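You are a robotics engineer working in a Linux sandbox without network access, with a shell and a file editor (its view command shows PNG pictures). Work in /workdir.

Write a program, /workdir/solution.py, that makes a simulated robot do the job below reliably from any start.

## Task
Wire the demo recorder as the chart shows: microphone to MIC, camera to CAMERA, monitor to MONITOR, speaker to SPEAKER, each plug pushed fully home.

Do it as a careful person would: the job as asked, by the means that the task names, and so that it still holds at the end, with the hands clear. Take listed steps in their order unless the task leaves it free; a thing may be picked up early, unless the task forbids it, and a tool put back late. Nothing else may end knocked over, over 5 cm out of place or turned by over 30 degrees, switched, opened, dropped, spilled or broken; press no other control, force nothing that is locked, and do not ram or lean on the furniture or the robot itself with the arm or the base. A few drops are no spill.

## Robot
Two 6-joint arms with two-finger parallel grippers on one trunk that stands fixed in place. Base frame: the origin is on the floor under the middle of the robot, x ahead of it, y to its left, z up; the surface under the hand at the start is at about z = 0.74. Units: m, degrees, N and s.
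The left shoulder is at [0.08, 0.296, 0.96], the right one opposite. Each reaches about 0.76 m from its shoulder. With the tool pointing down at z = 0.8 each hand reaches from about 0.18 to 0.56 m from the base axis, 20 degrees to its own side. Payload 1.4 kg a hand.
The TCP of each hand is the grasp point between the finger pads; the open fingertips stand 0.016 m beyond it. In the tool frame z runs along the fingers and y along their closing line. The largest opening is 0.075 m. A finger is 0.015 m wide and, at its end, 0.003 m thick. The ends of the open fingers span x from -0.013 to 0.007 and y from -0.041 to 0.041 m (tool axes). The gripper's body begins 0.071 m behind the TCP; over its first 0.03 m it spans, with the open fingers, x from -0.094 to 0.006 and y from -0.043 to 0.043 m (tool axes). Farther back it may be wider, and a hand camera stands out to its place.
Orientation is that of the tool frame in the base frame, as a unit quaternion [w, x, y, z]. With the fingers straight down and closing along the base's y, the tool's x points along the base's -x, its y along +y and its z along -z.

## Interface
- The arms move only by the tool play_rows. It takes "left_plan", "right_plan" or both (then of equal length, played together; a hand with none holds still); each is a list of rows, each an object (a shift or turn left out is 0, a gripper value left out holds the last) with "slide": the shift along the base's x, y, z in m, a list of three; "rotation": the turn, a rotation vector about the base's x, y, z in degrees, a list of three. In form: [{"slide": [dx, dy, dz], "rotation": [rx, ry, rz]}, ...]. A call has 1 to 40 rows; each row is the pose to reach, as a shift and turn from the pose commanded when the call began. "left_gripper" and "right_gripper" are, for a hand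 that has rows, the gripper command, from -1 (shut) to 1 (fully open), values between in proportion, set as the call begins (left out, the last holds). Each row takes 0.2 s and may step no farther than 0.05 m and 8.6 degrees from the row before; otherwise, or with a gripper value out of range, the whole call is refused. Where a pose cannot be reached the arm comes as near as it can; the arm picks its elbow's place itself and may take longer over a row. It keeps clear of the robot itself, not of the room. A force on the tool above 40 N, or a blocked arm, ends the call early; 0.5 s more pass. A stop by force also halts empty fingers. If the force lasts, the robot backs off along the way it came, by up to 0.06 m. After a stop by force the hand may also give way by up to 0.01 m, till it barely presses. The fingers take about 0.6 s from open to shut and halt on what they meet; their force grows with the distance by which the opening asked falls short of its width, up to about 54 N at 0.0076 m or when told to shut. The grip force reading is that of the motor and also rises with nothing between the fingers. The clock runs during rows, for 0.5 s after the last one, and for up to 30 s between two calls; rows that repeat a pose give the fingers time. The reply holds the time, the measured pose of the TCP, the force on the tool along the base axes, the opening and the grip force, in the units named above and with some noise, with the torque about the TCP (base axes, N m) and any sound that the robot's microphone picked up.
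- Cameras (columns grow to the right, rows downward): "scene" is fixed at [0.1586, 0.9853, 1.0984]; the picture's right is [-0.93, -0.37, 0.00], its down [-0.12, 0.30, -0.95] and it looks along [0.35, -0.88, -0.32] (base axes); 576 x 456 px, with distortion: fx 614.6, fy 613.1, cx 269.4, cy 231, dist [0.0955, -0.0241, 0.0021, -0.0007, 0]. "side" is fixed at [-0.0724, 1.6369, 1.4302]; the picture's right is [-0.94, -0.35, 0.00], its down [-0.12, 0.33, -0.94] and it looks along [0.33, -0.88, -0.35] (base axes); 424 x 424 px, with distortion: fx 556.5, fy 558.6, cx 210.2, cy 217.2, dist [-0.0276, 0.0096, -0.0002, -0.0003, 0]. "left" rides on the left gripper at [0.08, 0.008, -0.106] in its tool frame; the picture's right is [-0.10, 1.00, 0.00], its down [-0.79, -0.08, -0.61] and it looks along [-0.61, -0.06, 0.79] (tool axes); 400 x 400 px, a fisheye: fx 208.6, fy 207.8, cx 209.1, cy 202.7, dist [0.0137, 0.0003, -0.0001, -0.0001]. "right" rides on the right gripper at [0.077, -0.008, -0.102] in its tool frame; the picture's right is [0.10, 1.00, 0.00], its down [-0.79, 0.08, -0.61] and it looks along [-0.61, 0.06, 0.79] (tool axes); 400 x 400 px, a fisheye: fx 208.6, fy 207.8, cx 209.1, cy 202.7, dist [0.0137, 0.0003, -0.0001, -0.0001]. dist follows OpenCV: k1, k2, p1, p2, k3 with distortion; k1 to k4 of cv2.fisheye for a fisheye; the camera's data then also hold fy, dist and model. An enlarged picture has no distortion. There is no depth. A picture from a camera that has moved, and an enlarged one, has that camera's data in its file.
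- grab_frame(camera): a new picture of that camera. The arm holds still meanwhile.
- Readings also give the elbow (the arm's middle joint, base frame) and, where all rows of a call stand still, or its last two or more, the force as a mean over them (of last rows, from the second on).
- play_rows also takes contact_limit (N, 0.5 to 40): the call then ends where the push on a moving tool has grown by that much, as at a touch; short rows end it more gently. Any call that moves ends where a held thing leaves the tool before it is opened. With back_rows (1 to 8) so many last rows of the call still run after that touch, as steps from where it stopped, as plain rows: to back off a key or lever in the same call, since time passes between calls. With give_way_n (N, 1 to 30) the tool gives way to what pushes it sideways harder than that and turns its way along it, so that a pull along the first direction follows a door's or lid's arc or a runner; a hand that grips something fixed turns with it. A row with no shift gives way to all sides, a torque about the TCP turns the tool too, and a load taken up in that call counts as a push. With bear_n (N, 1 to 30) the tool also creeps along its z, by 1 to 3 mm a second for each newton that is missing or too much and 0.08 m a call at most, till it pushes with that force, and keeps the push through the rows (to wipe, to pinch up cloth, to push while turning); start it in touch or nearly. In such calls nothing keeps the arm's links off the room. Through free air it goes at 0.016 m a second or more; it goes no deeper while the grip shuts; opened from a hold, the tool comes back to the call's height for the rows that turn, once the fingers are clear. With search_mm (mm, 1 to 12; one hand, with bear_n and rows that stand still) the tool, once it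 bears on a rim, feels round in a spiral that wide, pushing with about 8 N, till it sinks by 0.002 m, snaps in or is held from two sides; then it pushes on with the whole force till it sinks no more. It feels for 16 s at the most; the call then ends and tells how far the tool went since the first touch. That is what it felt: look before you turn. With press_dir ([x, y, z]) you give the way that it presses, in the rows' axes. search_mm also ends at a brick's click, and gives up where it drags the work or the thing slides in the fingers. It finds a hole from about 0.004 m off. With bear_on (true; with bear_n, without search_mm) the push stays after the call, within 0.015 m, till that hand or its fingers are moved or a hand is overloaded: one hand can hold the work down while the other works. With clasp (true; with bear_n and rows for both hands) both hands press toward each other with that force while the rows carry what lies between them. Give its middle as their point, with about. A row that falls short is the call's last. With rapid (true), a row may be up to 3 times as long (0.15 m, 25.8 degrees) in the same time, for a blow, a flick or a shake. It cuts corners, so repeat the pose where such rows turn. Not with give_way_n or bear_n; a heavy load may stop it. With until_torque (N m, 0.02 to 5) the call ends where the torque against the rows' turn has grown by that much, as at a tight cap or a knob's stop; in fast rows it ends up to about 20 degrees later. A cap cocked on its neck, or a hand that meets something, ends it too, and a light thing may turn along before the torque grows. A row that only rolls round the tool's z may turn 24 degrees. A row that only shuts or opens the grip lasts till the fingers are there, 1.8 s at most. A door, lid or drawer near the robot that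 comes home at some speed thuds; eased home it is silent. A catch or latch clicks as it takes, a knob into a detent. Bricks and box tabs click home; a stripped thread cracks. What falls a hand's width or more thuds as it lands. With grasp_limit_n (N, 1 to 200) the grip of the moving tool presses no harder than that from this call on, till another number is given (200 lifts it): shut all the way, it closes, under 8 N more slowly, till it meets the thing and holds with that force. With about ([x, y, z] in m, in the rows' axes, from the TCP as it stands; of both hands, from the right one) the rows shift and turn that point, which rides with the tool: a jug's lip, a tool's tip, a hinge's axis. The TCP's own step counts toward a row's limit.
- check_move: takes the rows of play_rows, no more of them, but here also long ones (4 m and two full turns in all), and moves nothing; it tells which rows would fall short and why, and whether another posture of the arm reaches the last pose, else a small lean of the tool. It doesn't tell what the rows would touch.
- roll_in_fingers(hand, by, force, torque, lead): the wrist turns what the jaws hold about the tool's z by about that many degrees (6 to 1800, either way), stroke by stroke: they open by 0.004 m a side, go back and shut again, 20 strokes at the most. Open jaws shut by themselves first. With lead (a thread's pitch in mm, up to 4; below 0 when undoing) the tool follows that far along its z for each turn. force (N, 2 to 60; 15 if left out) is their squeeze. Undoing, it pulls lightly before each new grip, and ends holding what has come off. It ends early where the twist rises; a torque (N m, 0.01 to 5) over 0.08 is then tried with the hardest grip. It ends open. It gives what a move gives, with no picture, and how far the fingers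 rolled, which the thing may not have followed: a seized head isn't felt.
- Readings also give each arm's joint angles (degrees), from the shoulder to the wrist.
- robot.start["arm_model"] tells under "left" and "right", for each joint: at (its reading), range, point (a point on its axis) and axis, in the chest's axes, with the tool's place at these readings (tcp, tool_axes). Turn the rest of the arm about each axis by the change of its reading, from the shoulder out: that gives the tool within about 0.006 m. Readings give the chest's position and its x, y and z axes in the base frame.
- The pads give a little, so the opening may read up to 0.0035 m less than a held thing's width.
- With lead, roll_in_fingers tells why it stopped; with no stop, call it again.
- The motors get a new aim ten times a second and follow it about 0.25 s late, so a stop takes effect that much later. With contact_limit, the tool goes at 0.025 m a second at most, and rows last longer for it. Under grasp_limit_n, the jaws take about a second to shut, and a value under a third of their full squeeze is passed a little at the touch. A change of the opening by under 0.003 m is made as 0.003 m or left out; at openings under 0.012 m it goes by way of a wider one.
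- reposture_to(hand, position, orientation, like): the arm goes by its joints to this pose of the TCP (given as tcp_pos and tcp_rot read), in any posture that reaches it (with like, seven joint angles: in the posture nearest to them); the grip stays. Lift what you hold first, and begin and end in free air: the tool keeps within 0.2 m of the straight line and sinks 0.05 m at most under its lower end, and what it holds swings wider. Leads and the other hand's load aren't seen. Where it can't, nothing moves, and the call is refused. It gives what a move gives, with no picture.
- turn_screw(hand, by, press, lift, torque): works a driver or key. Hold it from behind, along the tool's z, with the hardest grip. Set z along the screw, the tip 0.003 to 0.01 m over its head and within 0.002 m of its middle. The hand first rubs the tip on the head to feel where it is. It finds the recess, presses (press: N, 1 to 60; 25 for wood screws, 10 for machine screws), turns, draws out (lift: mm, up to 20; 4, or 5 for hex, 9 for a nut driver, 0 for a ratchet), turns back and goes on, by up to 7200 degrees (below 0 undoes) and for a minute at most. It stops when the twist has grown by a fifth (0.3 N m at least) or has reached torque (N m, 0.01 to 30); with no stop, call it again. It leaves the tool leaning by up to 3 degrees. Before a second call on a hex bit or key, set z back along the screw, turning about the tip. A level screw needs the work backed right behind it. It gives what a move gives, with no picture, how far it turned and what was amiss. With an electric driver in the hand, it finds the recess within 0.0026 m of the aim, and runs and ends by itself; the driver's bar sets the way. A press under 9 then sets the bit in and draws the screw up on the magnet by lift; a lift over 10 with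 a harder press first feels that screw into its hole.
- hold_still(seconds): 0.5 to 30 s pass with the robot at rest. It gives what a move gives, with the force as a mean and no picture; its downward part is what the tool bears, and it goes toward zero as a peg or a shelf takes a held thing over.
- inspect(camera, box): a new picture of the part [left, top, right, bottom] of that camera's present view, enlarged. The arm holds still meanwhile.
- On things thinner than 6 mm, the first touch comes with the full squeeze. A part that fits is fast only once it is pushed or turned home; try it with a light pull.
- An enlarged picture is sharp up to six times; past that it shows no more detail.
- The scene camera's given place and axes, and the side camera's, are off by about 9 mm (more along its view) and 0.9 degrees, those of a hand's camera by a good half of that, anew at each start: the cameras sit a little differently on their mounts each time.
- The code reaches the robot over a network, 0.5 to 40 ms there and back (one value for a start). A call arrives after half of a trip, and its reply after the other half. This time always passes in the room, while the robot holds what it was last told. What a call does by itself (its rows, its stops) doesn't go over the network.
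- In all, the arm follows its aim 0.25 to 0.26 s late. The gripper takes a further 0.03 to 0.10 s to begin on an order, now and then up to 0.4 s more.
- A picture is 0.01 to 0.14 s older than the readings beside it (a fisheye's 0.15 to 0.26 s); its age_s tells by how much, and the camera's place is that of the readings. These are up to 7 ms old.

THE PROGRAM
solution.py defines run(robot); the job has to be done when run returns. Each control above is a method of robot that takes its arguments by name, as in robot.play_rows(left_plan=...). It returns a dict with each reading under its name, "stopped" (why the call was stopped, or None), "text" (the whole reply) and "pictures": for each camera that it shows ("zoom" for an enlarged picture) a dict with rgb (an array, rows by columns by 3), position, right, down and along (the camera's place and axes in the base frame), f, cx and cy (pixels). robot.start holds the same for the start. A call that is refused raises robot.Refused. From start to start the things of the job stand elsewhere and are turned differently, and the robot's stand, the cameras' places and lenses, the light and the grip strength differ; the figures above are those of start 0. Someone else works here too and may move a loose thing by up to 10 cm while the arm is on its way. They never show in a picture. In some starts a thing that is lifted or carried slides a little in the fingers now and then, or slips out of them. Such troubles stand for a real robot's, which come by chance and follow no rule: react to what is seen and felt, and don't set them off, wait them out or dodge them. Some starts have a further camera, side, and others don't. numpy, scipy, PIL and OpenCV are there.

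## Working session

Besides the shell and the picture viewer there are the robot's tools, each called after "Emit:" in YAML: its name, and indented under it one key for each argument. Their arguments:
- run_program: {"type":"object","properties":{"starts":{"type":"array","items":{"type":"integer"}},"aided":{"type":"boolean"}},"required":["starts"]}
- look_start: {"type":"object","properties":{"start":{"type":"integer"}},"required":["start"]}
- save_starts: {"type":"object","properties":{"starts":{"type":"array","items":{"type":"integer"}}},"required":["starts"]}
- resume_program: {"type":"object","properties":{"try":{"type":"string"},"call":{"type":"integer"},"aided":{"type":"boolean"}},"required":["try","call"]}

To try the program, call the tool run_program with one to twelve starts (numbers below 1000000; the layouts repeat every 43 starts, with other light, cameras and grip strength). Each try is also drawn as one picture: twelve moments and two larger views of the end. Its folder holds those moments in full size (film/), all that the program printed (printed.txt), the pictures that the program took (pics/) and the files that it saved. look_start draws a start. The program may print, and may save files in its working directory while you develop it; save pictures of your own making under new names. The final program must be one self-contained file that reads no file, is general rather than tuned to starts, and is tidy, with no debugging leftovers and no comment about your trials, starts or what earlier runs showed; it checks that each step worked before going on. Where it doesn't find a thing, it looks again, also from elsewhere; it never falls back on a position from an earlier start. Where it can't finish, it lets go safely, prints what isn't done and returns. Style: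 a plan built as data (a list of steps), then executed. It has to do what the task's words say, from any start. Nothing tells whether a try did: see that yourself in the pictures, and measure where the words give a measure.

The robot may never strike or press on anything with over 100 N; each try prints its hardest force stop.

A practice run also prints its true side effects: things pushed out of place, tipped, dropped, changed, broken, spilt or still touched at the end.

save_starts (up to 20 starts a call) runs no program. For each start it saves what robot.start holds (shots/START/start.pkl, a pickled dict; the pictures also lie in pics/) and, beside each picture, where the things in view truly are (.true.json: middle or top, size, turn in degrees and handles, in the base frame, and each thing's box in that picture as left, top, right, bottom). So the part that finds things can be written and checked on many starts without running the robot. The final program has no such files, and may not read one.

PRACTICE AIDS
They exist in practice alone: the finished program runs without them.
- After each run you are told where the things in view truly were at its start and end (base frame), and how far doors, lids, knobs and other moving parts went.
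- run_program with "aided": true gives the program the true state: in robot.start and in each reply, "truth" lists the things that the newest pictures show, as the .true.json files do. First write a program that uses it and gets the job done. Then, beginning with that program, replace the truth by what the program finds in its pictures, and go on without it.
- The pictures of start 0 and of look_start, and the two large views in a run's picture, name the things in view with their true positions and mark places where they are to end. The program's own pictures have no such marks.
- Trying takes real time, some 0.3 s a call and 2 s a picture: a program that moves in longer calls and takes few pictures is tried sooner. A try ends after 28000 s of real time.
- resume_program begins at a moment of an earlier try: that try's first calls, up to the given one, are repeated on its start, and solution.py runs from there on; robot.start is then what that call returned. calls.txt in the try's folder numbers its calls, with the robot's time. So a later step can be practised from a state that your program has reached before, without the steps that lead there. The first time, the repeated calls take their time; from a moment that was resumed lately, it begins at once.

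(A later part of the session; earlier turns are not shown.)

```bash
cd /workdir; cat src/c_arm.py
```

```text
# ---------------------------------------------------------------- an arm, its camera and its calibration

FULL_OPENING = 0.075
TILT = 32
# The grip frame sits where the fingertips hold a plug, x along the plug; the tool leans forward over it.
TOOL_IN_GRIP = pose(turn=(0, -TILT * DEG, 0)) @ pose(turn=np.diag([-1.0, 1, -1])) @ pose((0, 0, -0.012))
GRIP_IN_TOOL = inverse(TOOL_IN_GRIP)
FRICTION = np.array([0.37, 0.38, 0.36, 0.63, 0.63, 0.6]) * DEG
FRICTION_PER_LOAD = 0.1 * DEG
STIFFNESS = np.array([80, 80, 80, 10, 10, 10])
STAND_TOP = ((-0.3, 0.16), (-0.43, 0.43), (0, 0.857))
FINGERTIP, WRIST = np.array([0.005, 0.0015, 0.016]), np.array([-0.044, 0, -0.17])
# With less leeway than this the robot is asked whether it can take a posture.
SAFE_LEEWAY = 0.03
# Changes to a pose that can't be taken, least first: ahead, up, share of the turn to the arm's own heading, pitch.
CHANGES = sorted(itertools.product((0, 0.015, 0.03, 0.045, -0.03, -0.06), (0, 0.025, 0.05), (0, 0.2, 0.5, 1),
                                   (0, -8, -16, -28, 12, 24, 40, 56)),
                 key=lambda change: np.abs(change) @ (35, 45, 3, 0.06))

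# Calibration: stand (shift, turn), joint offsets, joint sag, camera mount (shift, turn), play (shift, turn).
STAND, OFFSETS, SAG, MOUNT, PLAY = (slice(k, k + 6) for k in range(0, 30, 6))
CALIBRATION_MEAN = np.r_[np.zeros(12), np.array([0, 0.04, 0.04, 0.6, 0.3, 0]) * DEG, np.zeros(12)]
CALIBRATION_SPREAD = np.r_[0.03, 0.03, 0.008, np.array([1.0, 1.2, 4]) * DEG,
                           np.array([0.1, 1.5, 1.5, 2.5, 2.5, 2.5]) * DEG,
                           np.array([0.01, 0.08, 0.08, 0.4, 0.7, 0.01]) * DEG,
                           0.005, 0.005, 0.01, np.full(3, 0.55 * DEG),
                           np.full(3, 0.0008), np.full(3, 0.25 * DEG)]
BENT_SPREAD = np.r_[np.full(3, 0.005), np.full(3, 1.5 * DEG)]


def grip_pose(x, y, z, heading, pitch=0, roll=0):
    """A pose of the grip frame; a positive pitch lifts its nose."""
    return pose((x, y, z), Rotation.from_euler("ZYX", (heading, -pitch, roll), degrees=True).as_matrix())


def as_plan(rows):
    return [{"slide": row[:3].tolist(), "rotation": (row[3:] / DEG).tolist()} for row in rows]


def hand_solids(opening, margin):
    """Convex solids, in the tool frame, that enclose the fingers and the gripper's body."""
    inner = opening / 2 - margin
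    sections = ((0.016 + margin, -0.0055, 0.0065, 0.003), (-0.023, -0.043, 0.007, 0.016),
                (-0.037, -0.062, 0.007, 0.022), (-0.048, -0.095, 0.007, 0.026), (-0.07, -0.095, 0.007, 0.03))
    rings = [corners((front - margin, back + margin), (inner, inner + thickness + 2 * margin), (z,))
             for z, front, back, thickness in sections]
    fingers = [np.vstack(pair) * (1, side, 1) for side in (1, -1) for pair in zip(rings, rings[1:])]
    slices = np.linspace(-0.06, 0.06, 5)
    return fingers + [corners((-0.094, 0.012 + margin), ys, (-0.2, -0.062 + margin)) for ys in zip(slices, slices[1:])]


@functools.lru_cache(None)
def hand_points(opening):
    """Points all over the hand, its wrist and its camera, in the tool frame."""
    solids = hand_solids(opening, 0.0)[:8] + [corners((-0.094, 0.006), (-0.045, 0.045), (-0.1, -0.062)),
                                              corners((-0.08, -0.008), (-0.036, 0.036), (-0.24, -0.1)),
                                              corners((0.065, 0.1), (-0.025, 0.025), (-0.125, -0.09))]
    shares = np.linspace(0, 1, 5)[:, None, None, None]
    points = [(solid[:, None] * shares + solid * (1 - shares)).reshape(-1, 3) for solid in solids]
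    points = np.vstack(points)
    return points[np.unique(np.round(points / 0.008), axis=0, return_index=True)[1]]


def find_fingertip(view, tool, opening, side):
    """Pixel of one fingertip in an enlarged picture that shows it against the bench, or None."""
    tip = apply(tool, (FINGERTIP + (0, opening / 2, 0)) * (1, side, 1))
    outward = unit(view.project(tip + 0.01 * tool[:3, 2]) - view.project(tip))
    image = cv2.GaussianBlur(view.rgb, (0, 0), 1.2)
    reach = np.dstack(np.meshgrid(*map(np.arange, view.size))) @ outward
    bench = np.median(image[reach > np.percentile(reach, 70), 0])
    dark = cv2.morphologyEx(np.uint8(image[..., 0] < 0.62 * bench), cv2.MORPH_OPEN, np.ones((3, 3)))
    count, labels = cv2.connectedComponents(dark)
    sizes = np.bincount(labels[reach < np.percentile(reach, 25)], minlength=count)[1:]
    if not sizes.size or not 0.03 < (labels == 1 + sizes.argmax()).mean() < 0.6:
        return None
    finger = labels == 1 + sizes.argmax()
    millimetre = view.focal[0] * 0.001 / view.local(tip)[2]
    end = reach[finger].max()
    nose = np.argwhere(finger & (reach > end - 1.5 * millimetre))[:, ::-1]
    if nose.min() < 3 or nose.max() > view.size[0] - 4 or np.ptp(nose[:, 0]) > 7 * millimetre:
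        return None
    middle = nose.mean(0)
    return middle + outward * (end - middle @ outward)


class Arm:
    """One arm: where it truly is in the row frame, how to get it somewhere, and what its camera sees."""

    def __init__(self, robot, readings, name, obstacles):
        self.robot, self.readings, self.name, self.obstacles = robot, readings, name, obstacles
        self.side = 1 if name == "left" else -1
        self.chain = Chain(readings["arm_model"][name],
                           pose(readings["chest position"], np.array(readings["chest axes"]).T))
        self.assume(np.eye(4))
        self.camera = inverse(self.tool_read) @ View(readings["pictures"][name]).read
        self.aim, self.lead, self.sag = self.joints, np.zeros(6), np.zeros(6)
        self.heard_snap, self.carried = False, None

    # -- readings

    def reading(self, what):
        return np.array(self.readings[f"{self.name}_{what}"], float)

    @property
    def opening(self):
        return float(self.reading("width"))

    @property
    def holding(self):
        return self.opening > 0.003 and self.reading("finger_force") > 20

    @property
    def tool_read(self):
        return pose(self.reading("tcp_pos"), Rotation.from_quat(np.roll(self.reading("tcp_rot"), -1)).as_matrix())

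    @property
    def joints(self):
        return self.chain.solve(self.tool_read, self.reading("joint angles")[self.chain.used] * DEG)[0]

    @property
    def grip(self):
        """True pose of the grip frame."""
        return self.model(self.joints)(self.state) @ GRIP_IN_TOOL

    # -- calibration

    def assume(self, row):
        """Begins the calibration anew, from a guess of the row frame's pose in the base frame."""
        self.row, self.state, self.covariance = row, CALIBRATION_MEAN.copy(), np.diag(CALIBRATION_SPREAD ** 2)

    def model(self, joints):
        """The true pose of the tool at these joint readings, as a function of the calibration."""
        load, shoulder = self.chain.load(joints), pose(self.chain.points[0])
        before, after = inverse(self.row) @ shoulder, inverse(shoulder)

        def tool(state):
            bent = self.chain.forward(joints + state[OFFSETS] + state[SAG] * load)[0]
            return before @ pose(*state[STAND].reshape(2, 3)) @ after @ bent @ pose(*state[PLAY].reshape(2, 3))
        return tool

    def mount(self, state):
        """Pose of the camera in the tool frame."""
        return self.camera @ pose(*state[MOUNT].reshape(2, 3))

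    def camera_model(self, view):
        joints = self.chain.solve(view.read @ inverse(self.camera), self.joints)[0]
        tool = self.model(joints)
        return lambda state: tool(state) @ self.mount(state)

    def forget_play(self, before):
        """After a move the play in the joints has settled anew, the more so the longer the move was."""
        step = gap(self.tool_read, before)
        keep = np.ones(len(self.state))
        keep[PLAY] = 0.93 * np.exp(-np.linalg.norm(step[:3]) / 0.15 - np.linalg.norm(step[3:]) / 0.7)
        self.state = self.state * keep
        self.covariance = self.covariance * np.outer(keep, keep) + np.diag((1 - keep ** 2) * CALIBRATION_SPREAD ** 2)

    def register(self, view, search=0.005, least=4, bent=False):
        """Refines the calibration on the lettering in a picture; True if enough of that was seen.

        An arm that pushes, or is stretched far, may be `bent` well beyond its usual play.
        """
        camera, state, prior = self.camera_model(view), self.state.copy(), self.covariance.copy()
        prior[PLAY, PLAY] += bent * np.diag(BENT_SPREAD ** 2)
        view.frame = camera(state)
        hidden = self.hidden(view, 0.0)
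        if search > 0.008:
            state[:3] -= self.row[:3, :3] @ common_shift(view, search, hidden)[1]
        for radius in (0.012, 0.007, 0.004) if search > 0.008 else (search,):
            view.frame = camera(state)
            found = sight_marks(view, radius, hidden)
            if len(found) < least:
                break
            state, covariance = fit(lambda trial: sighting_errors(camera(trial), found).ravel(),
                                    self.state, prior, state)
        agreed = (np.linalg.norm(sighting_errors(camera(state), found), axis=1) < 3).sum() if found else 0
        good = agreed >= max(least, 0.6 * len(found))
        if good:
            self.state, self.covariance = state, covariance
        view.frame = camera(self.state)
        return good

    def locate(self, search=0.005):
        """Takes a picture to make sure of where the hand is; True if the lettering told that."""
        view = self.look()
        return self.register(view, search) or self.register(view, 0.03, 9, bent=True)

    def grip_under_load(self, least, search):
        """Pose of the grip while it pushes and the arm bends, from a picture; None if too little is seen."""
        saved = self.state, self.covariance
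        grip = self.grip if self.register(self.look(), search, least, bent=True) else None
        self.state, self.covariance = saved
        return grip

    def calibrate_fingertips(self):
        """Refines the camera's mount on the two open fingertips; True if both were seen where they can be."""
        found = []
        for side in (1, -1):
            tip = (FINGERTIP + (0, self.opening / 2, 0)) * (1, side, 1)
            view = self.zoom(apply(self.grip @ TOOL_IN_GRIP, tip), 0.024)
            pixel = find_fingertip(view, view.frame @ inverse(self.mount(self.state)), self.opening, side)
            if pixel is None:
                return False
            found.append(Sighting(tip, unit(np.r_[(pixel - view.centre) / view.focal, 1]), 0.002))
        state, covariance = fit(lambda trial: sighting_errors(self.mount(trial), found).ravel(),
                                self.state, self.covariance, outlier=100)
        change = (state - self.state)[MOUNT]
        if change @ np.linalg.solve(self.covariance[MOUNT, MOUNT], change) > 30:
            return False
        self.state, self.covariance = state, covariance
        return True

    # -- pictures

    def placed(self, picture):
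        view = View(picture)
        view.frame = self.camera_model(view)(self.state)
        return view

    def look(self):
        return self.placed(self.robot.grab_frame(camera=self.name)["pictures"][self.name])

    def zoom(self, point, radius):
        """An enlarged picture of a ball about a point."""
        lens = View(self.readings["pictures"][self.name])
        lens.frame = self.grip @ TOOL_IN_GRIP @ self.mount(self.state)
        half = np.clip(lens.focal[0] * radius / np.linalg.norm(lens.local(point)), 24, 120)
        x, y = np.clip(lens.project(point), half + 1, lens.size - half - 1)
        box = [int(round(edge)) for edge in (x - half, y - half, x + half, y + half)]
        return self.placed(self.robot.inspect(camera=self.name, box=box)["pictures"]["zoom"])

    def hidden(self, view, margin):
        """Mask of the pixels that the hand itself covers in its own picture."""
        tool = view.frame @ inverse(self.mount(self.state))
        return view.cover(apply(tool, solid) for solid in hand_solids(self.opening, margin))

    # -- motion

    def joints_for(self, grip, joints):
        """Joint readings, near to these, at which the grip truly has this pose, and by how much (m) they miss it."""
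        for _ in range(2):
            error = inverse(self.model(joints)(self.state) @ inverse(self.chain.forward(joints)[0]))
            joints, miss = self.chain.solve(error @ grip @ TOOL_IN_GRIP, joints)
        return joints, miss

    def play(self, rows, **options):
        """Plays rows from the present aim; after a stop that aim is where the arm stands."""
        before = self.tool_read
        reply = self.robot.play_rows(**{f"{self.name}_plan": as_plan(rows)}, **options)
        self.readings.update({key: value for key, value in reply.items() if key != "pictures"})
        self.forget_play(before)
        self.heard_snap |= "snap" in reply["text"]
        if reply["stopped"]:
            self.aim, self.lead, self.sag = self.joints, np.zeros(6), np.zeros(6)
        return reply

    def sagged(self, joints):
        return np.clip(joints + self.sag, *(self.chain.limits + (1.2 * DEG, -1.2 * DEG)).T)

    def follow(self, targets):
        """Sends the motors through these aims (joint angles), with what the arm sags added."""
        def shift(aim, before):
            return gap(self.chain.forward(aim)[0], self.chain.forward(before)[0])

        aims = [self.aim]
        for target in map(self.sagged, targets):
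            parts = np.linalg.norm(shift(target, aims[-1]).reshape(2, 3), axis=1) / (0.042, 7.8 * DEG)
            aims += list(np.linspace(aims[-1], target, int(parts.max()) + 2)[1:])
        aims += aims[-1:] * 2
        while len(aims) > 1:
            rows = (shift(aim, aims[0]) for aim in aims[1:41])
            rows = list(itertools.takewhile(lambda row: np.linalg.norm(row[3:]) < 150 * DEG, rows))
            self.aim = aims[len(rows)]
            reply = self.play(rows)
            if reply["stopped"]:
                raise Trouble(f"the {self.name} arm was stopped: {reply['stopped']}")
            short = re.search(r"out of reach.*?row (\d+).*?short by ([\d.]+) m", reply["text"])
            if short:
                before, aim = aims[int(short[1]) - 1:][:2]
                length = np.linalg.norm(shift(aim, before)[:3]) + 0.0005
                self.aim = aim + (before - aim) * min(1, float(short[2]) / length)
                raise Trouble(f"the {self.name} arm fell short")
            aims = aims[len(rows):]

    def led(self, path):
        """Aims for a list of joint readings: each joint is led by its friction in the way that it moves."""
        anchor, aims = self.joints, []
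        friction = FRICTION + FRICTION_PER_LOAD * np.abs(self.chain.load(path[-1]))
        for joints in path:
            moving = np.abs(joints - anchor) > 0.08 * DEG
            self.lead = np.where(moving, np.sign(joints - anchor) * friction, self.lead)
            anchor = np.where(moving, joints, anchor)
            aims.append(anchor + self.lead)
        return aims

    def drive(self, path, touching=False):
        """Follows a list of joint readings; where it ends in free air, it notes how much the arm sags there."""
        self.follow(self.led(path))
        if touching:
            return
        lag = path[-1] - self.joints
        if np.abs(lag).max() > 6 * DEG:
            self.relax()
            raise Trouble(f"the {self.name} arm was held up")
        self.sag = self.sag + 0.85 * np.clip(lag, -2 * DEG, 2 * DEG)

    def confirms(self, path):
        """Whether the robot, asked without moving, would get through this list of joint readings."""
        now, (aims, self.lead) = self.chain.forward(self.aim)[0], (self.led(path), self.lead)
        rows = [gap(self.chain.forward(self.sagged(aim))[0], now) for aim in aims[::-1 - len(aims) // 40][::-1]]
        for before, row in zip(rows, rows[1:]):
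            if row[3:] @ before[3:] < -4:
                row[3:] -= 360 * DEG * unit(row[3:])
        try:
            return "short" not in self.robot.check_move(**{f"{self.name}_plan": as_plan(rows)})["text"]
        except self.robot.Refused:
            return False

    def strain(self, point, force):
        """How far the aim has to lie beyond the joints for this force (row frame) at a point of the hand."""
        _, points, axes = self.chain.forward(self.joints)
        to_read = self.tool_read @ GRIP_IN_TOOL @ inverse(self.grip)
        return np.cross(axes, apply(to_read, point) - points) @ to_read[:3, :3] @ force / STIFFNESS

    def relax(self):
        self.follow([self.joints])
        self.lead = np.zeros(6)

    def azimuth(self, point):
        """The heading from the shoulder to a point."""
        aside = np.asarray(point)[:2] - apply(inverse(self.row), self.chain.points[0])[:2]
        return np.arctan2(aside[1], aside[0]) / DEG

    def numbers(self, grip):
        """The arguments of grip_pose for a pose, with the heading that lies within the wrist's half turn."""
        heading, dip, roll = Rotation.from_matrix(grip[:3, :3]).as_euler("ZYX", degrees=True)
        ahead = self.azimuth(grip[:3, 3])
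        return np.r_[grip[:3, 3], ahead + wrap(heading - ahead), -dip, roll]

    def clearance(self, grip, opening):
        """Distance from the hand, and from the motor that stands out of the wrist, to the devices and their plugs."""
        tool = grip @ TOOL_IN_GRIP
        wrist = apply(tool, WRIST)
        motor = wrist + 0.065 * unit(np.cross(tool[:3, 2], level(0, 0, 0, self.azimuth(wrist))[:3, 1]))
        return min(distance_to(self.obstacles, apply(tool, hand_points(round(opening, 3)))),
                   distance_to(self.obstacles, motor[None]) - 0.034)

    def leeway(self, joints, opening):
        """How far (m) a posture keeps from the robot's own body, as read and in truth, and from the joints' ends.

        A plug has to pass beside the stand at any height, since its lead hangs down from it.
        """
        tool, true = (self.chain.forward(joints + offsets)[0] for offsets in (0, self.state[OFFSETS]))
        hand, camera = hand_points(round(opening, 3)), apply(self.camera, [(0, 0, -0.02)])
        *aside, up = apply(tool, camera[0]) - self.chain.points[0]
        return min(*(distance_to([STAND_TOP], apply(frame, points)) - radius + slack
                     for points, radius in ((hand[hand[:, 0] < 0.05], 0), (camera, 0.016))
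                     for frame, slack in ((tool, 0), (true, 0.005))),
                   1 if self.carried is None else distance_to([STAND_TOP], apply(true, self.carried) * (1, 1, 0)) - 0.01,
                   np.hypot(*aside) - np.interp(up, (-0.03, 0.01), (0.065, 0.08)),
                   np.linalg.norm((tool[:3, 3] - self.chain.points[0])[:2]) - 0.115,
                   0.3 * (np.minimum(joints - self.chain.limits[:, 0], self.chain.limits[:, 1] - joints).min() - DEG),
                   0.1 * (joints[2] - 20 * DEG))

    def posture(self, grip):
        """Joint readings for a pose, or None."""
        joints, miss = self.joints_for(grip, self.chain.facing(apply(self.row, grip[:3, 3])))
        return joints if miss < 0.0005 else None

    def room(self, grip, opening):
        """The leeway of the posture for a pose; far below zero if there is none."""
        joints = self.posture(grip)
        return -1 if joints is None else self.leeway(joints, opening)

    def suits(self, grip, opening, clear=0.008, spare=0.005):
        """Whether the arm can take a pose, so clear of the devices and with so much leeway."""
        room = self.room(grip, opening) if self.clearance(grip, opening) > clear else -1
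        if not spare < room < SAFE_LEEWAY:
            return room > spare
        joints, inward = self.posture(grip), -level(0, 0, 0, self.azimuth(grip[:3, 3]))[:3, 0]
        closer = self.joints_for(pose(spare * (inward - (0, 0, 1))) @ grip, joints)[0]
        unfolded = [np.r_[each[0], 10 * DEG, 90 * DEG, each[3:]] for each in (self.joints, joints)]
        return self.confirms([*np.linspace(*unfolded, 6), (unfolded[1] + joints) / 2, joints, closer])

    def nearest(self, x, y, z, heading, pitch, opening=FULL_OPENING, clear=0.008):
        """The pose that suits the arm with the least change from the one wished for."""
        turn = wrap(self.azimuth((x, y)) - heading)
        for ahead, up, share, lean in CHANGES:
            grip = grip_pose(x + ahead, y, z + up, heading + share * turn, pitch + lean)
            if self.suits(grip, opening, clear):
                return grip
        raise Trouble(f"the {self.name} arm can't get there")

    def route(self, goals, stride=0.024, margin=0.012, spare=-0.004):
        """Joint readings along straight lines through these poses, eased at the end; None if the way is not free."""
        stops, path, opening, leeways = [self.numbers(self.grip)], [self.joints], self.opening, []
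        margin = min(margin, *(self.clearance(grip, opening) - 0.002 for grip in (self.grip, goals[-1])))
        spare = min(spare, self.leeway(path[0], opening) - 0.002, max(self.room(goals[-1], opening) - 0.002, -0.004))
        for goal in map(self.numbers, goals):
            length = max(np.linalg.norm((goal - stops[-1])[:3]), 0.27 * DEG * np.linalg.norm((goal - stops[-1])[3:]))
            stops += list(np.linspace(stops[-1], goal, int(length / stride) + 2)[1:])
        if length > 0.008:
            stops[-1:] = [stops[-2] + share * (stops[-1] - stops[-2]) for share in (0.6, 0.9, 1)]
        for grip in (grip_pose(*stop) for stop in stops[1:]):
            joints, miss = self.joints_for(grip, path[-1])
            leeways.append(self.leeway(joints, opening))
            if miss > 0.0005 or self.clearance(grip, opening) < margin or leeways[-1] < spare:
                return None
            path.append(joints)
        return path[1:] if min(leeways) > SAFE_LEEWAY or self.confirms(path[1:]) else None

    def go(self, *goals, stride=0.024, touching=False):
        path = self.route(goals, stride)
        if path is None:
            raise Trouble("the way is not free")
        self.drive(path, touching)

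    def rise(self, height):
        """Lifts the hand straight up by so much, or as far as it can."""
        path = next(filter(None, (self.route([raised(self.grip, share * height)]) for share in (1, 0.6, 0.35))), None)
        if path:
            self.drive(path)

    def ways(self, goal):
        """Lists of poses that lead to a pose by way of the free air over the bench, the plainest first.

        A plug is carried low, lest its cable hang over the robot's stand, and goes nose first through a narrow place.
        """
        start, end = self.numbers(self.grip), self.numbers(goal)
        middle, side = (start + end) / 2, np.sign(end[1] - start[1])
        heights = (0.075, 0.11, 0.16, 0.21) if self.carried is None else (0.075,)
        detours = [[]] + [[np.r_[x, stop[1:4], pitch, 0] for stop in stops] for x, pitch, stops in (
            (-0.13, -20, [middle]), (-0.08, -10, [middle]), (-0.13, -20, [start, end]), (-0.06, -30, [middle]))]
        detours += [[np.r_[x, y + side * beyond, 0, side * turn, -24, -side * roll]
                     for y, beyond in ((start[1], 0.05), (end[1], 0.02))]
                    for x, turn, roll in ((-0.035, 82, 7), (-0.04, 82, 4), (-0.047, 82, 0), (-0.04, -75, -4))]
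        for height, vias in itertools.product(heights, detours):
            stops = [np.r_[stop[:2], max(stop[2], height), stop[3:]] for stop in (start, *vias, end)]
            yield [grip_pose(*stop) for stop in stops[int(start[2] >= height):]] + [goal] * int(end[2] < height)
        count = 3 + int(np.linalg.norm((end - start)[:3]) / 0.04 + abs(end - start)[3] / 40)
        for height in heights:
            with suppress(Trouble):
                yield [self.nearest(x, y, max(z, height), heading, pitch, self.opening, 0.014)
                       for x, y, z, heading, pitch, _ in np.linspace(start, end, count)] + [goal]

    def travel(self, goal, opening=None):
        """Goes to a pose by a free way, with the fingers no wider apart than they are to be there."""
        self.narrow(opening or FULL_OPENING)
        ways = itertools.tee(self.ways(goal), 3)
        paths = (self.route(goals, spare=spare) for spare, each in zip((0.014, 0.005, -0.003), ways) for goals in each)
        path = next(filter(None, paths), None)
        if path is None:
            raise Trouble("no way leads there")
        self.drive(path)
        if opening and opening > self.opening + 0.003:
            self.set_opening(opening)

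    def narrow(self, opening):
        if self.opening > opening + 0.003:
            self.set_opening(opening)

    def set_opening(self, opening):
        self.carried, order = None, {f"{self.name}_gripper": float(np.clip(2 * opening / FULL_OPENING - 1, -1, 1))}
        for _ in range(2):
            if not self.play([np.zeros(6)] * 4, **order)["stopped"]:
                break
```

```bash
cd /workdir; cat src/d_plugs.py; sed -n 1,250p src/e_job.py
```

```text
# ---------------------------------------------------------------- the plugs and how they are seen

# A plug's frame sits in the middle of its body, x toward the pin. Sections are (width, height).
# A pin that has sunk deeper than `entry` is in its socket, not on the rim.
Lead = namedtuple("Lead", "colour body pin pin_length entry")
RED = Lead("red", (0.0147, 0.0147), (0.0063, 0.0063), 0.030, 0.0028)
GREY = Lead("grey", (0.021, 0.012), (0.014, 0.0045), 0.009, 0.0011)
BLACK = Lead("black", (0.021, 0.012), (0.014, 0.0045), 0.009, 0.0011)
GREEN = Lead("green", (0.012, 0.012), (0.0035, 0.0035), 0.014, 0.0018)
BODY_END, RELIEF_END = 0.016, -0.026
EDGE_KERNEL = np.float32([[1, 2, 3, 4, 5, 0, -5, -4, -3, -2, -1]]) / 15


def ring(x, width, height):
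    """Points round a cross-section: a circle, or a rectangle with rounded corners."""
    angle = np.arange(24) * 15 * DEG + 7.5 * DEG
    round_part = np.c_[np.cos(angle), np.sin(angle)]
    radius = width / 2 if width == height else 0.0016
    return np.c_[np.full(24, x), np.sign(round_part) * (np.array([width, height]) / 2 - radius) + radius * round_part]


def plug_solids(lead):
    """Body, strain relief and pin, as convex solids."""
    tip, blunt = BODY_END + lead.pin_length, np.array(lead.pin) - 0.4 * lead.pin[1]
    edge = 0.0003 if lead.body[0] == lead.body[1] else 0.0011
    return (np.vstack([ring(end * (BODY_END - inset), *(np.array(lead.body) - 2 * (edge - inset)))
                       for end in (1, -1) for inset in (0, edge)]),
            np.vstack([ring(RELIEF_END, 0.0055, 0.0055), ring(-BODY_END, 0.008, 0.008)]),
            np.vstack([ring(BODY_END, *lead.pin), ring(tip - 0.3 * lead.pin[1], *lead.pin), ring(tip, *blunt)]))


def ramp(values, low, high):
    return np.float32(np.clip((values - low) / (high - low), 0, 1))


def tones_of(view):
    return np.log(cv2.GaussianBlur(view.rgb, (0, 0), 1.0 if view.model is None else 0.5) + 10)


def likeness(view, lead, hidden):
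    """Per pixel, from 0 to 1: how much it looks like this lead's plastic, and how little like the bench."""
    tones = tones_of(view)
    free = tones[~hidden & (view.rgb.sum(2) > 150)][::7]
    warmth = np.where(abs(free[:, 0] - free[:, 1] - 0.12) < 0.22, free[:, 0] - free[:, 2], -1)
    wood = np.median(free[warmth >= np.percentile(warmth, 75) - 0.08], axis=0)
    red, green, blue = (tones - wood).transpose(2, 0, 1)
    neutral = ramp(blue - red, 0.06, 0.26)
    plain = ramp(abs(red - green), 0.5, 0.3)
    plastic = {"red": ramp(red - green + 0.7 * np.maximum(blue - green, 0), 0.12, 0.42),
               "green": ramp(green - red, 0.15, 0.45),
               "grey": neutral * plain * ramp(green, -0.95, -0.7),
               "black": ramp(red, -0.55, -1.0) * plain}[lead.colour]
    return plastic, np.max([plastic, neutral, ramp(red, -0.55, -0.9)], axis=0)


def outline(view, solids, plug, hidden):
    """Points of the plug (in its frame) on its silhouette, their outward normals in the picture, and their solids."""
    shapes = [np.float32(view.project(apply(plug, solid))) for solid in solids]
    hulls = [cv2.convexHull(shape, returnPoints=False)[:, 0] for shape in shapes]
    spacing = 0.0012 * view.focal[0] / np.linalg.norm(view.local(plug[:3, 3]))
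    found = []
    for part, (solid, shape, hull) in enumerate(zip(solids, shapes, hulls)):
        closed = np.r_[hull, hull[0]]
        run = np.r_[0, np.cumsum(np.linalg.norm(np.diff(shape[closed], axis=0), axis=1))]
        for place in np.arange(spacing / 2, run[-1], spacing):
            edge = np.searchsorted(run, place) - 1
            share = (place - run[edge]) / (run[edge + 1] - run[edge])
            first, second = closed[edge:edge + 2]
            pixel = shape[first] + share * (shape[second] - shape[first])
            normal = unit((shape[second] - shape[first])[::-1] * (1, -1))
            normal *= np.sign(normal @ (pixel - shape.mean(0)))
            beyond = pixel + 0.7 * spacing * normal
            if not (0 <= beyond.min() and (beyond < view.size - 1).all()) or hidden[int(beyond[1]), int(beyond[0])]:
                continue
            if all(cv2.pointPolygonTest(shapes[other][hulls[other]], beyond.tolist(), False) < 0
                   for other in range(len(solids)) if other != part):
                found.append((solid[first] + share * (solid[second] - solid[first]), normal, part))
    return [np.array(column) for column in zip(*found)] if len(found) > 8 else None


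def fit_plug(view, lead, guess, spread, hidden, reaches=(0.005, 0.003, 0.0015, 0.001)):
    """Fits a plug's silhouette to a picture: its pose, and the share of the silhouette that was found there."""
    images, solids = (*likeness(view, lead, hidden), tones_of(view)), plug_solids(lead)
    step = 0.0002 * view.focal[0] / np.linalg.norm(view.local(guess[:3, 3]))
    state, agreed, prior = np.zeros(7), 0, np.diag(np.r_[spread, step] ** 2)
    for reach in reaches:
        edge = outline(view, solids, guess @ pose(state[:3], state[3:6]), hidden)
        if edge is None:
            return guess, 0
        points, normals, parts = edge

        def pixels(trial):
            return view.project(apply(guess @ pose(trial[:3], trial[3:6]), points)) + trial[6] * normals

        offsets = np.arange(-int(reach / 0.0002) - 5, int(reach / 0.0002) + 6) * step
        lines = np.float32(pixels(state)[:, None] + offsets[:, None] * normals[:, None])
        profiles = [cv2.remap(image, lines[..., 0], lines[..., 1], cv2.INTER_LINEAR, borderMode=cv2.BORDER_REPLICATE)
                    for image in images]
        plastic, foreign, tones = (cv2.filter2D(profile, -1, EDGE_KERNEL)[:, 5:-5] for profile in profiles)
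        contrast = np.abs(tones).max(2)
        drops = 0.65 * np.where(parts[:, None] == 2, foreign, plastic) + 0.55 * contrast / (contrast + 0.15)
        if lead in (RED, GREEN):
            # An edge with the same vivid colour beyond it is only that of a shadow.
            drops *= 1 - 0.9 * profiles[0][:, 10:]
        offsets = offsets[5:-5]
        best = (drops * (1 - 0.3 * (offsets / offsets[-1]) ** 2)).argmax(1)
        near = np.maximum(drops, 0) ** 2 * (abs(offsets - offsets[best][:, None]) < 2.5 * step) + 1e-9
        seen = pixels(state) + (near @ offsets / near.sum(1))[:, None] * normals
        weight = ramp(drops.max(1), 0.12, 0.5) * np.where(parts == 2, 0.6, 1)

        def errors(trial):
            return ((pixels(trial) - seen) * normals).sum(1) / (1.5 * step)

        state = fit(lambda trial: errors(trial) * weight, np.zeros(7), prior, state, 2.0, 4)[0]
        agreed = np.mean(((abs(errors(state)) < 2.2) * (weight > 0.25))[parts < 2]) if (parts < 2).any() else 0
    return guess @ pose(state[:3], state[3:6]), agreed


def resting(lead, x, y, heading, pitch=0, roll=0):
    """The pose of a plug that touches the bench in this attitude."""
    plug = grip_pose(x, y, 0, heading, pitch, roll)
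    return pose((0, 0, -apply(plug, np.vstack(plug_solids(lead)))[:, 2].min())) @ plug


def fit_lying(view, lead, guess, spread, hidden, dips=()):
    """Fits a plug on the bench. Its cable may dip its nose, and roll a flat one part way or onto its narrow side."""
    place = *guess[:2, 3], heading_of(guess)
    best = fit_plug(view, lead, resting(lead, *place), spread, hidden)
    if best[1] > (0.93 if dips else 0.85):
        return best
    loose = np.maximum(spread, (0, 0, 0.0015, 8 * DEG, 5 * DEG, 0))
    fits = [fit_plug(view, lead, resting(lead, *place, -dip), loose, hidden) for dip in dips]
    # Seen from behind, the top face alone looks like a dipped plug that lies farther on.
    fits = [(plug, agreed - 25 * max(0, (inverse(guess) @ plug)[0, 3])) for plug, agreed in fits if plug[2, 0] < -0.07]
    if lead.body[0] != lead.body[1]:
        fits.append(fit_plug(view, lead, resting(lead, *place, 0, 90), spread[[0, 2, 1, 3, 5, 4]], hidden))
        loose = np.maximum(spread, (0, 0, 0.001, 8 * DEG, 0, 0))
        fits += [fit_plug(view, lead, resting(lead, *place, 0, roll), loose, hidden) for roll in (20, -20) if dips]
    return max([best] + [other for other in fits if other[1] > 0.25 + 0.77 * best[1]], key=lambda result: result[1])


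def plastic_on(view, lead, hidden, frame, xs, ys):
    """Map of this lead's plastic on a patch of a frame's xy plane, in steps of 1 mm; one half where it is hidden."""
    x, y = np.mgrid[slice(*xs, 0.001), slice(*ys, 0.001)]
    points = apply(frame, np.dstack([x, y, 0 * x]))
    shown = view.sees(points) & (view.sample(points, np.float32(hidden)) == 0)
    return np.where(shown, view.sample(points, likeness(view, lead, hidden)[0]), 0.5)


def streaks(mask):
    """Those blots of a map that are long enough to be pieces of a lead."""
    _, labels, stats, _ = cv2.connectedComponentsWithStats(np.uint8(mask))
    return mask & (stats[:, 2:4].max(1) > 45)[labels]


def spot_plugs(view, lead, hidden):
    """Likely poses of this lead's plugs on the bench, with their scores, best first."""
    step, half = 0.001, 30
    x, y = np.mgrid[-0.22:0.22:step, -0.22:0.22:step]
    plane = np.dstack([x + view.frame[0, 3], y + view.frame[1, 3], np.full_like(x, lead.body[1] / 2)])
    steep = unit(view.frame[:3, 3] - plane)[..., 2] > 0.5
    shown = np.float32(view.sees(plane) & steep & (view.sample(plane, np.float32(hidden)) == 0))
    plastic, foreign = (view.sample(plane, image) * shown for image in likeness(view, lead, hidden))
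    foreign = np.maximum(0.4 * (1 - shown), 0.5 * (foreign + plastic))
    offsets = np.dstack(np.mgrid[-half:half + 1, -half:half + 1] * step)
    scores = []
    for heading in range(0, 360, 10):
        ahead, aside = (offsets @ level(0, 0, 0, heading)[:2, :2]).transpose(2, 0, 1)
        aside = abs(aside) - lead.body[0] / 2
        body = (abs(ahead) < BODY_END) & (aside < 0)
        relief = (ahead < -BODY_END) & (ahead > RELIEF_END - 0.003) & (aside < 0.003 - lead.body[0] / 2)
        around = (abs(ahead) < 0.027) & (aside < 0.009) & (aside > 0.003)
        around |= (abs(abs(ahead) - 0.023) < 0.004) & (aside > 0.006 - lead.body[0] / 2) & (aside < 0.003) & (ahead < 0)
        around |= (abs(ahead - (0.028 if lead is GREY else 0.023)) < 0.004) & (aside < 0.003)
        scores.append(cv2.filter2D(plastic, -1, np.float32(0.85 * body / body.sum() + 0.15 * relief / relief.sum()))
                      - cv2.filter2D(foreign, -1, np.float32(around / around.sum())))
    on_top = (plane[..., 0] > BENCH_EDGE + 0.003) & (abs(plane[..., 1]) < BENCH_SIDE - 0.003)
    best, turn, found = np.max(scores, axis=0) * on_top, np.argmax(scores, axis=0), []
    while best.max() > 0.4 and len(found) < 4:
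        at = np.unravel_index(best.argmax(), best.shape)
        found.append((best[at], level(*plane[at], 10 * turn[at])))
        best[np.linalg.norm(plane - plane[at], axis=2) < 0.04] = 0
    return found


# ---------------------------------------------------------------- the job

# One plug to put in: the hand, the lead, the socket, and the side (1 is left) from which the plug comes. A plug that
# can't be taken from behind as it lies is first laid down at `stage` (x, y, heading). The `first` plug of a lead may
# draw that along a `track` (x, z), so that the second plug comes to lie under it. A `neighbour` is a lead that still
# lies loose beside it, and may be in the way. A round plug may go in with the hand at any of the `rolls`.
Connect = namedtuple("Connect", "hand lead socket side stage first track neighbour rolls",
                     defaults=(False, None, None, (0, -18, 18)))
# A lead to lift from the hand's side of the devices and lay out before them, in that hand's lane.
Fetch = namedtuple("Fetch", "hand lead")
# The hanging lead travels along `track` (x, z) and is laid along a `line` (x, y, heading) that begins at the held plug;
# the cable leaves that at `heading`.
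Lane = namedtuple("Lane", "track line heading")
LANES = {"left": Lane((-0.04, 0.37), (-0.098, -0.03, -89), -112), "right": Lane((-0.11, 0.35), (-0.135, -0.2, -90), -90)}

TWO_HANDED_PLAN = [Connect("left", RED, "MIC", 1, (-0.135, 0.22, -50), True, (-0.12, 0.15), GREY),
                   Connect("left", RED, "microphone", 1, (-0.11, 0.24, 30)),
                   Connect("left", GREY, "CAMERA", 1, (-0.135, 0.32, -50), True, (-0.14, 0.15)),
                   Connect("left", GREY, "camera", 1, (-0.14, 0.2, 20)),
                   Connect("right", BLACK, "MONITOR", -1, (-0.135, -0.2, 50), True, (-0.12, 0.15), GREEN),
                   Connect("right", BLACK, "monitor", -1, (-0.11, -0.21, -30)),
                   Connect("right", GREEN, "SPEAKER", -1, (-0.135, -0.26, 50), True, (-0.12, 0.15)),
                   Connect("right", GREEN, "speaker", -1, (-0.115, -0.25, -30))]
# For a bench that is turned so far to the left that the right arm reaches no socket. A corner of the robot's stand then
# lies close before the microphone, and only a rolled hand sees past it.
LEFT_HANDED_PLAN = [Fetch("left", RED),
                    Connect("left", RED, "microphone", -1, (-0.095, -0.01, 45), True, rolls=(-18, -23)),
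                    Connect("left", RED, "MIC", -1, (-0.1, 0.0, -50)),
                    Fetch("left", GREY),
                    Connect("left", GREY, "camera", -1, (-0.095, -0.01, 50), True),
                    Connect("left", GREY, "CAMERA", -1, (-0.11, -0.07, -50)),
                    Fetch("right", BLACK),
                    Connect("left", BLACK, "MONITOR", -1, (-0.1, -0.07, 25), True),
                    Connect("left", BLACK, "monitor", -1, (-0.11, -0.22, -30)),
                    Connect("left", GREEN, "SPEAKER", -1, (-0.12, -0.26, 0), True, (-0.1, 0.15)),
                    Connect("left", GREEN, "speaker", -1, (-0.115, -0.27, -30))]

# Ways to hold a plug from behind, best first: the grip's pitch on it, and how far behind the middle of its body the
# fingers pinch it. A steep hand needs less room, but meets the device while the plug is still `short` of home.
Hold = namedtuple("Hold", "pitch pinch short roll", defaults=(0, 0))
HOLDS = [Hold(0, 0.007), Hold(-6, 0.007), Hold(-12, 0.007), Hold(-15, 0.009), Hold(-17, 0.011), Hold(-20, 0.013),
         Hold(-23, 0.003, 0.01), Hold(-28, -0.001, 0.017)]

# How far a plug may be from where it is thought to be: along, across and up; roll, pitch and heading.
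ON_BENCH = np.array((0.005, 0.005, 0.0005, DEG, DEG, 10 * DEG))
IN_FINGERS = (0.002, 0.0003, 0.0012, DEG, 4 * DEG, 0.7 * DEG)
IN_SOCKET = (0.004, 0.0005, 0.0005, DEG, DEG, DEG)
# The way of the upper plug while a hanging lead is laid out along x.
LAYING = ((0.25, 0, 0.3), (0.18, 0, 0.21), (0.1, 0, 0.11), (0, 0, 0.04))
DROOP = np.array([0, 0, 0.0007])
AHEAD, ACROSS = np.array([1.0, 0, 0]), np.array([0, 1.0, 1])
FORCES = (4, 7, 11, 15, 18, 20, 25, 29, 31, 31, 31)
STEADY_FORCE = 20
BENDING = np.array([0.00029, 0, 0.00019])
ROCKING = np.array([(0, 0, 0), (0, 0, -3), (0, 0, -4), (0, 0, 0), (0, 0, 3), (0, 0, 0), (0, 2, -1), (0, 2.5, 0),
                    (0, 0, 0), (0, -2, -1), (0, -2.5, 0), (0, 0, 0)])


def socket_pose(name):
    return level(0, SOCKETS[name][0] / 1000, SOCKET_HEIGHT, 0)


def tip_of(lead, roll=0):
    """The end of the pin in the plug's frame, with axes that are level while the plug is rolled so."""
    return pose((BODY_END + lead.pin_length, 0, 0), -roll * DEG * AHEAD)


def held_in(hold):
    """The pose in the grip of a plug that is held so."""
    return grip_pose(0, 0, 0, 0, -hold.pitch) @ pose(hold.pinch * AHEAD)


def behind(hold):
    """The grip's heading on a plug that is taken for this hold, and its place along that."""
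    return 0, 0.001 - hold.pinch


def on_bench(grip, opening):
    """The same pose at the height where the fingertips touch the bench."""
    ends = corners((-0.0055, 0.0065), (-opening / 2, opening / 2), (0.0155,))
    return raised(grip, -apply(grip @ TOOL_IN_GRIP, ends)[:, 2].min())


def is_home(plug, snapped):
    """A plug is home if it snapped and stayed, or if its body is flush with the panel."""
    return plug is not None and -plug[0, 3] - BODY_END < (0.005 if snapped else 0.0005)


def among_devices(plug):
    """Whether a plug's cable leads straight in between the devices."""
    x, y, _ = apply(plug, (-0.1, 0, 0))
    return x > 0 and max(abs(y), abs(plug[1, 3])) < 0.28 and abs(heading_of(plug)) > 150


class Wiring:
    """The state of the job, and the skills that its steps are made of."""

    def __init__(self, robot):
        self.readings, self.obstacles = dict(robot.start), list(FIXTURES)
        self.arms = {name: Arm(robot, self.readings, name, self.obstacles) for name in ("left", "right")}
        self.robot, self.row, self.ready, self.tipping = robot, None, set(), 1
        self.last_seen, self.plugged, self.lodged, self.lifts, self.turns = {}, set(), set(), Counter(), Counter()
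        self.cramped = self.from_behind = False

    # -- getting the bearings

    @staticmethod
    def home_ground(arm):
        """The y from which an arm looks about: beyond the middle of the row, if that passes close by its shoulder."""
        return -0.28 * arm.side * (apply(inverse(arm.row), arm.chain.points[0])[0] > -0.31)

    def find_devices(self, arm):
        """Looks at the panels from a safe distance until their lettering is recognised."""
        views = [View(picture) for name, picture in self.readings["pictures"].items() if name != "side"]
        for attempt in range(9):
            rows = [self.row] if self.row is not None and attempt < 3 else guess_rows(views)
            if not rows:
                x, y = ((0.3, 0.27), (0.34, 0.15), (0.24, 0.42))[attempt % 3]
                with suppress(Trouble):
                    arm.go(raised(arm.grip, 1.05 - arm.tool_read[2, 3]),
                           inverse(arm.row) @ grip_pose(x, arm.side * y, 1.05, 0, -8))
                views = [View(self.robot.grab_frame(camera=name)["pictures"][name]) for name in ("scene", *self.arms)]
                continue
            row = rows[attempt // 3 % len(rows)]
            for each in self.arms.values():
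                if each.name not in self.ready:
                    each.assume(row)
                if each is not arm:
                    self.park(each)
            with suppress(Trouble):
                y = self.home_ground(arm) + arm.side * (0.13, 0.03, 0.22)[attempt % 3]
                arm.travel(arm.nearest(-0.13, y, 0.17, 0, 4))
            view = arm.look()
            for turn in (0, 6, -6, 12, -12):
                arm.assume(row @ level(0, 0, 0, turn))
                if arm.register(view, 0.08, 8):
                    row = arm.tool_read @ GRIP_IN_TOOL @ inverse(arm.grip)
                    self.row = level(*row[:2, 3], BENCH_HEIGHT, heading_of(row))
                    return
            view.frame = view.read
            views.append(view)
        raise Trouble("the devices were not found")

    def calibrate(self, arm):
        """Teaches the arm where its camera and its fingertips truly are."""
        self.find_devices(arm)
        side, tips, sights = arm.side, False, 0
        for x, y, z, heading, pitch in ((-0.1, 0.05, 0.12, 0, 0), (-0.11, 0.2, 0.08, 0, -32), (-0.1, 0.26, 0.12, 0, 0),
                                        (-0.12, 0.3, 0.08, -40, 0), (-0.12, 0.1, 0.08, 45, 0),
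                                        (-0.14, 0.22, 0.045, 0, -24), (-0.09, 0.17, 0.05, 0, 0)):
            try:
                arm.travel(arm.nearest(x, self.home_ground(arm) + side * y, z, side * heading, pitch))
            except Trouble:
                continue
            sights += arm.register(arm.look(), 0.03)
            lens, fingers = (arm.grip @ TOOL_IN_GRIP @ arm.camera)[:3, 3], arm.grip[:3, 3]
            beyond = fingers + (fingers - lens) * fingers[2] / (lens[2] - fingers[2])
            tips = tips or pitch < 0 and beyond[0] < -0.025 and arm.calibrate_fingertips()
        if sights < 3 or not tips:
            raise Trouble(f"the {arm.name} arm could not get its bearings")
        self.ready.add(arm.name)

    def choose_plan(self):
        """The plan that suits the place of the devices."""
        left, right = self.arms.values()
        with suppress(Trouble):
            self.calibrate(left)
        if self.row is None:
            self.find_devices(left)
        right.assume(self.row)
        grip = socket_pose("MONITOR") @ inverse(held_in(HOLDS[0]) @ pose(BODY_END * AHEAD))
        return TWO_HANDED_PLAN if right.room(grip, 0) > 0.02 else LEFT_HANDED_PLAN

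    # -- finding a plug

    def masked(self, arm, view, margin=0.002):
        """Mask of what the hand, the devices and the seated plugs cover in a picture."""
        boxes = [np.array(box) + (-0.003, 0.003) for box in self.obstacles]
        parts = [corners(xs, ys, zs) for xs, span, zs in boxes
                 for cuts in [np.linspace(*span, 1 + int(np.ptp(span) / 0.08 + 1))] for ys in zip(cuts, cuts[1:])]
        return arm.hidden(view, margin) | view.cover(parts)

    def look_down(self, arm, x, y, height):
        """Brings the camera over a place on the bench, as nearly as the arm can."""
        for up, back, heading, pitch in itertools.product((0, 0.04), (-0.02, 0.03, -0.07, 0.08, 0.13),
                                                          (0, 35 * np.sign(y), arm.azimuth((x, y))), (-32, -17, -2)):
            grip = level(x, y, height + up, heading) @ grip_pose(-back, 0, 0, 0, pitch)
            if arm.suits(grip, FULL_OPENING, 0.025, 0.015):
                return arm.travel(grip, FULL_OPENING)
        raise Trouble("no view of that place")

    def survey(self, arm, lead, place, height):
        """Looks down on a place: likely poses of this lead's plugs round it."""
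        try:
            self.look_down(arm, *place, height)
        except Trouble:
            return []
        view = arm.look()
        arm.register(view)
        return [guess for _, guess in spot_plugs(view, lead, self.masked(arm, view))]

    def identify(self, arm, lead, guess):
        """The exact pose of a plug that lies about there, or None if there is none."""
        view = arm.zoom(guess[:3, 3], 0.05)
        hidden, fits = self.masked(arm, view), []
        for flip in (0, 180):
            plug, agreed = fit_lying(view, lead, guess @ level(0, 0, 0, flip), ON_BENCH, hidden)
            behind = level(*plug[:2, 3], plug[2, 3] - 0.002, heading_of(plug))
            cable = plastic_on(view, lead, hidden, behind, (-0.043, -0.031), (-0.007, 0.008))
            fits.append((agreed + 0.4 * cable.max(1).mean(), agreed, plug))
        _, agreed, plug = max(fits, key=lambda one: one[0])
        return plug if agreed > 0.6 else None

    def find_plug(self, arm, lead, side, first, usual):
        """A loose plug of the lead: the one that was last seen or, of an untouched lead, the one toward the robot."""
        spare = None
        expected = self.last_seen.get(lead, np.array((-0.25, usual[1]) if first else usual))
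        elsewhere = np.array([(-0.1, 0.27), (-0.08, 0.47), (-0.1, 0.1), (0.08, 0.42), (-0.1, -0.05)]) * (1, side)
        for count, place in enumerate([self.last_seen.get(lead, usual), usual, *elsewhere]):
            guesses = self.survey(arm, lead, place, 0.1 if count < 2 else 0.14)
            for guess in sorted(guesses, key=lambda one: np.linalg.norm(one[:2, 3] - expected)):
                if np.linalg.norm(guess[:2, 3] - place) > 0.07:
                    place = guess[:2, 3]
                    guess = min(self.survey(arm, lead, place, 0.1), default=guess,
                                key=lambda one: np.linalg.norm(one[:2, 3] - place))
                plug = self.identify(arm, lead, guess)
                if plug is not None and (not first or plug[0, 3] < 0.03 or abs(heading_of(plug)) > 90):
                    self.last_seen[lead] = plug[:2, 3]
                    return plug
                spare = spare if plug is None else plug
        if spare is None:
            raise Trouble(f"no loose {lead.colour} plug was found")
        return spare

    def in_the_way(self, arm, step, plug):
        """Whether the neighbouring lead lies where the fingers will close on this plug, or where it is to be laid."""
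        view = arm.look()
        hidden, half = self.masked(arm, view), step.lead.body[0] / 2 + 0.011
        near = [plastic_on(view, step.neighbour, hidden, level(*plug[:3, 3], heading_of(plug)), xs, (-width, width))
                for xs, width in (((-0.02, BODY_END - 0.002), half), ((-0.055, -0.02), 0.01))]
        return (sum((patch > 0.6).sum() for patch in near) > 25
                or any(score > 0.6 and abs(other[1, 3]) < abs(step.stage[1]) + 0.06
                       for score, other in spot_plugs(view, step.neighbour, hidden)))

    def crossed(self, arm, step):
        """Whether the two leads touch, while the neighbour's near plug is free to be lifted."""
        self.look_down(arm, 0.055, 0.41 * arm.side, 0.22)
        arm.locate()
```

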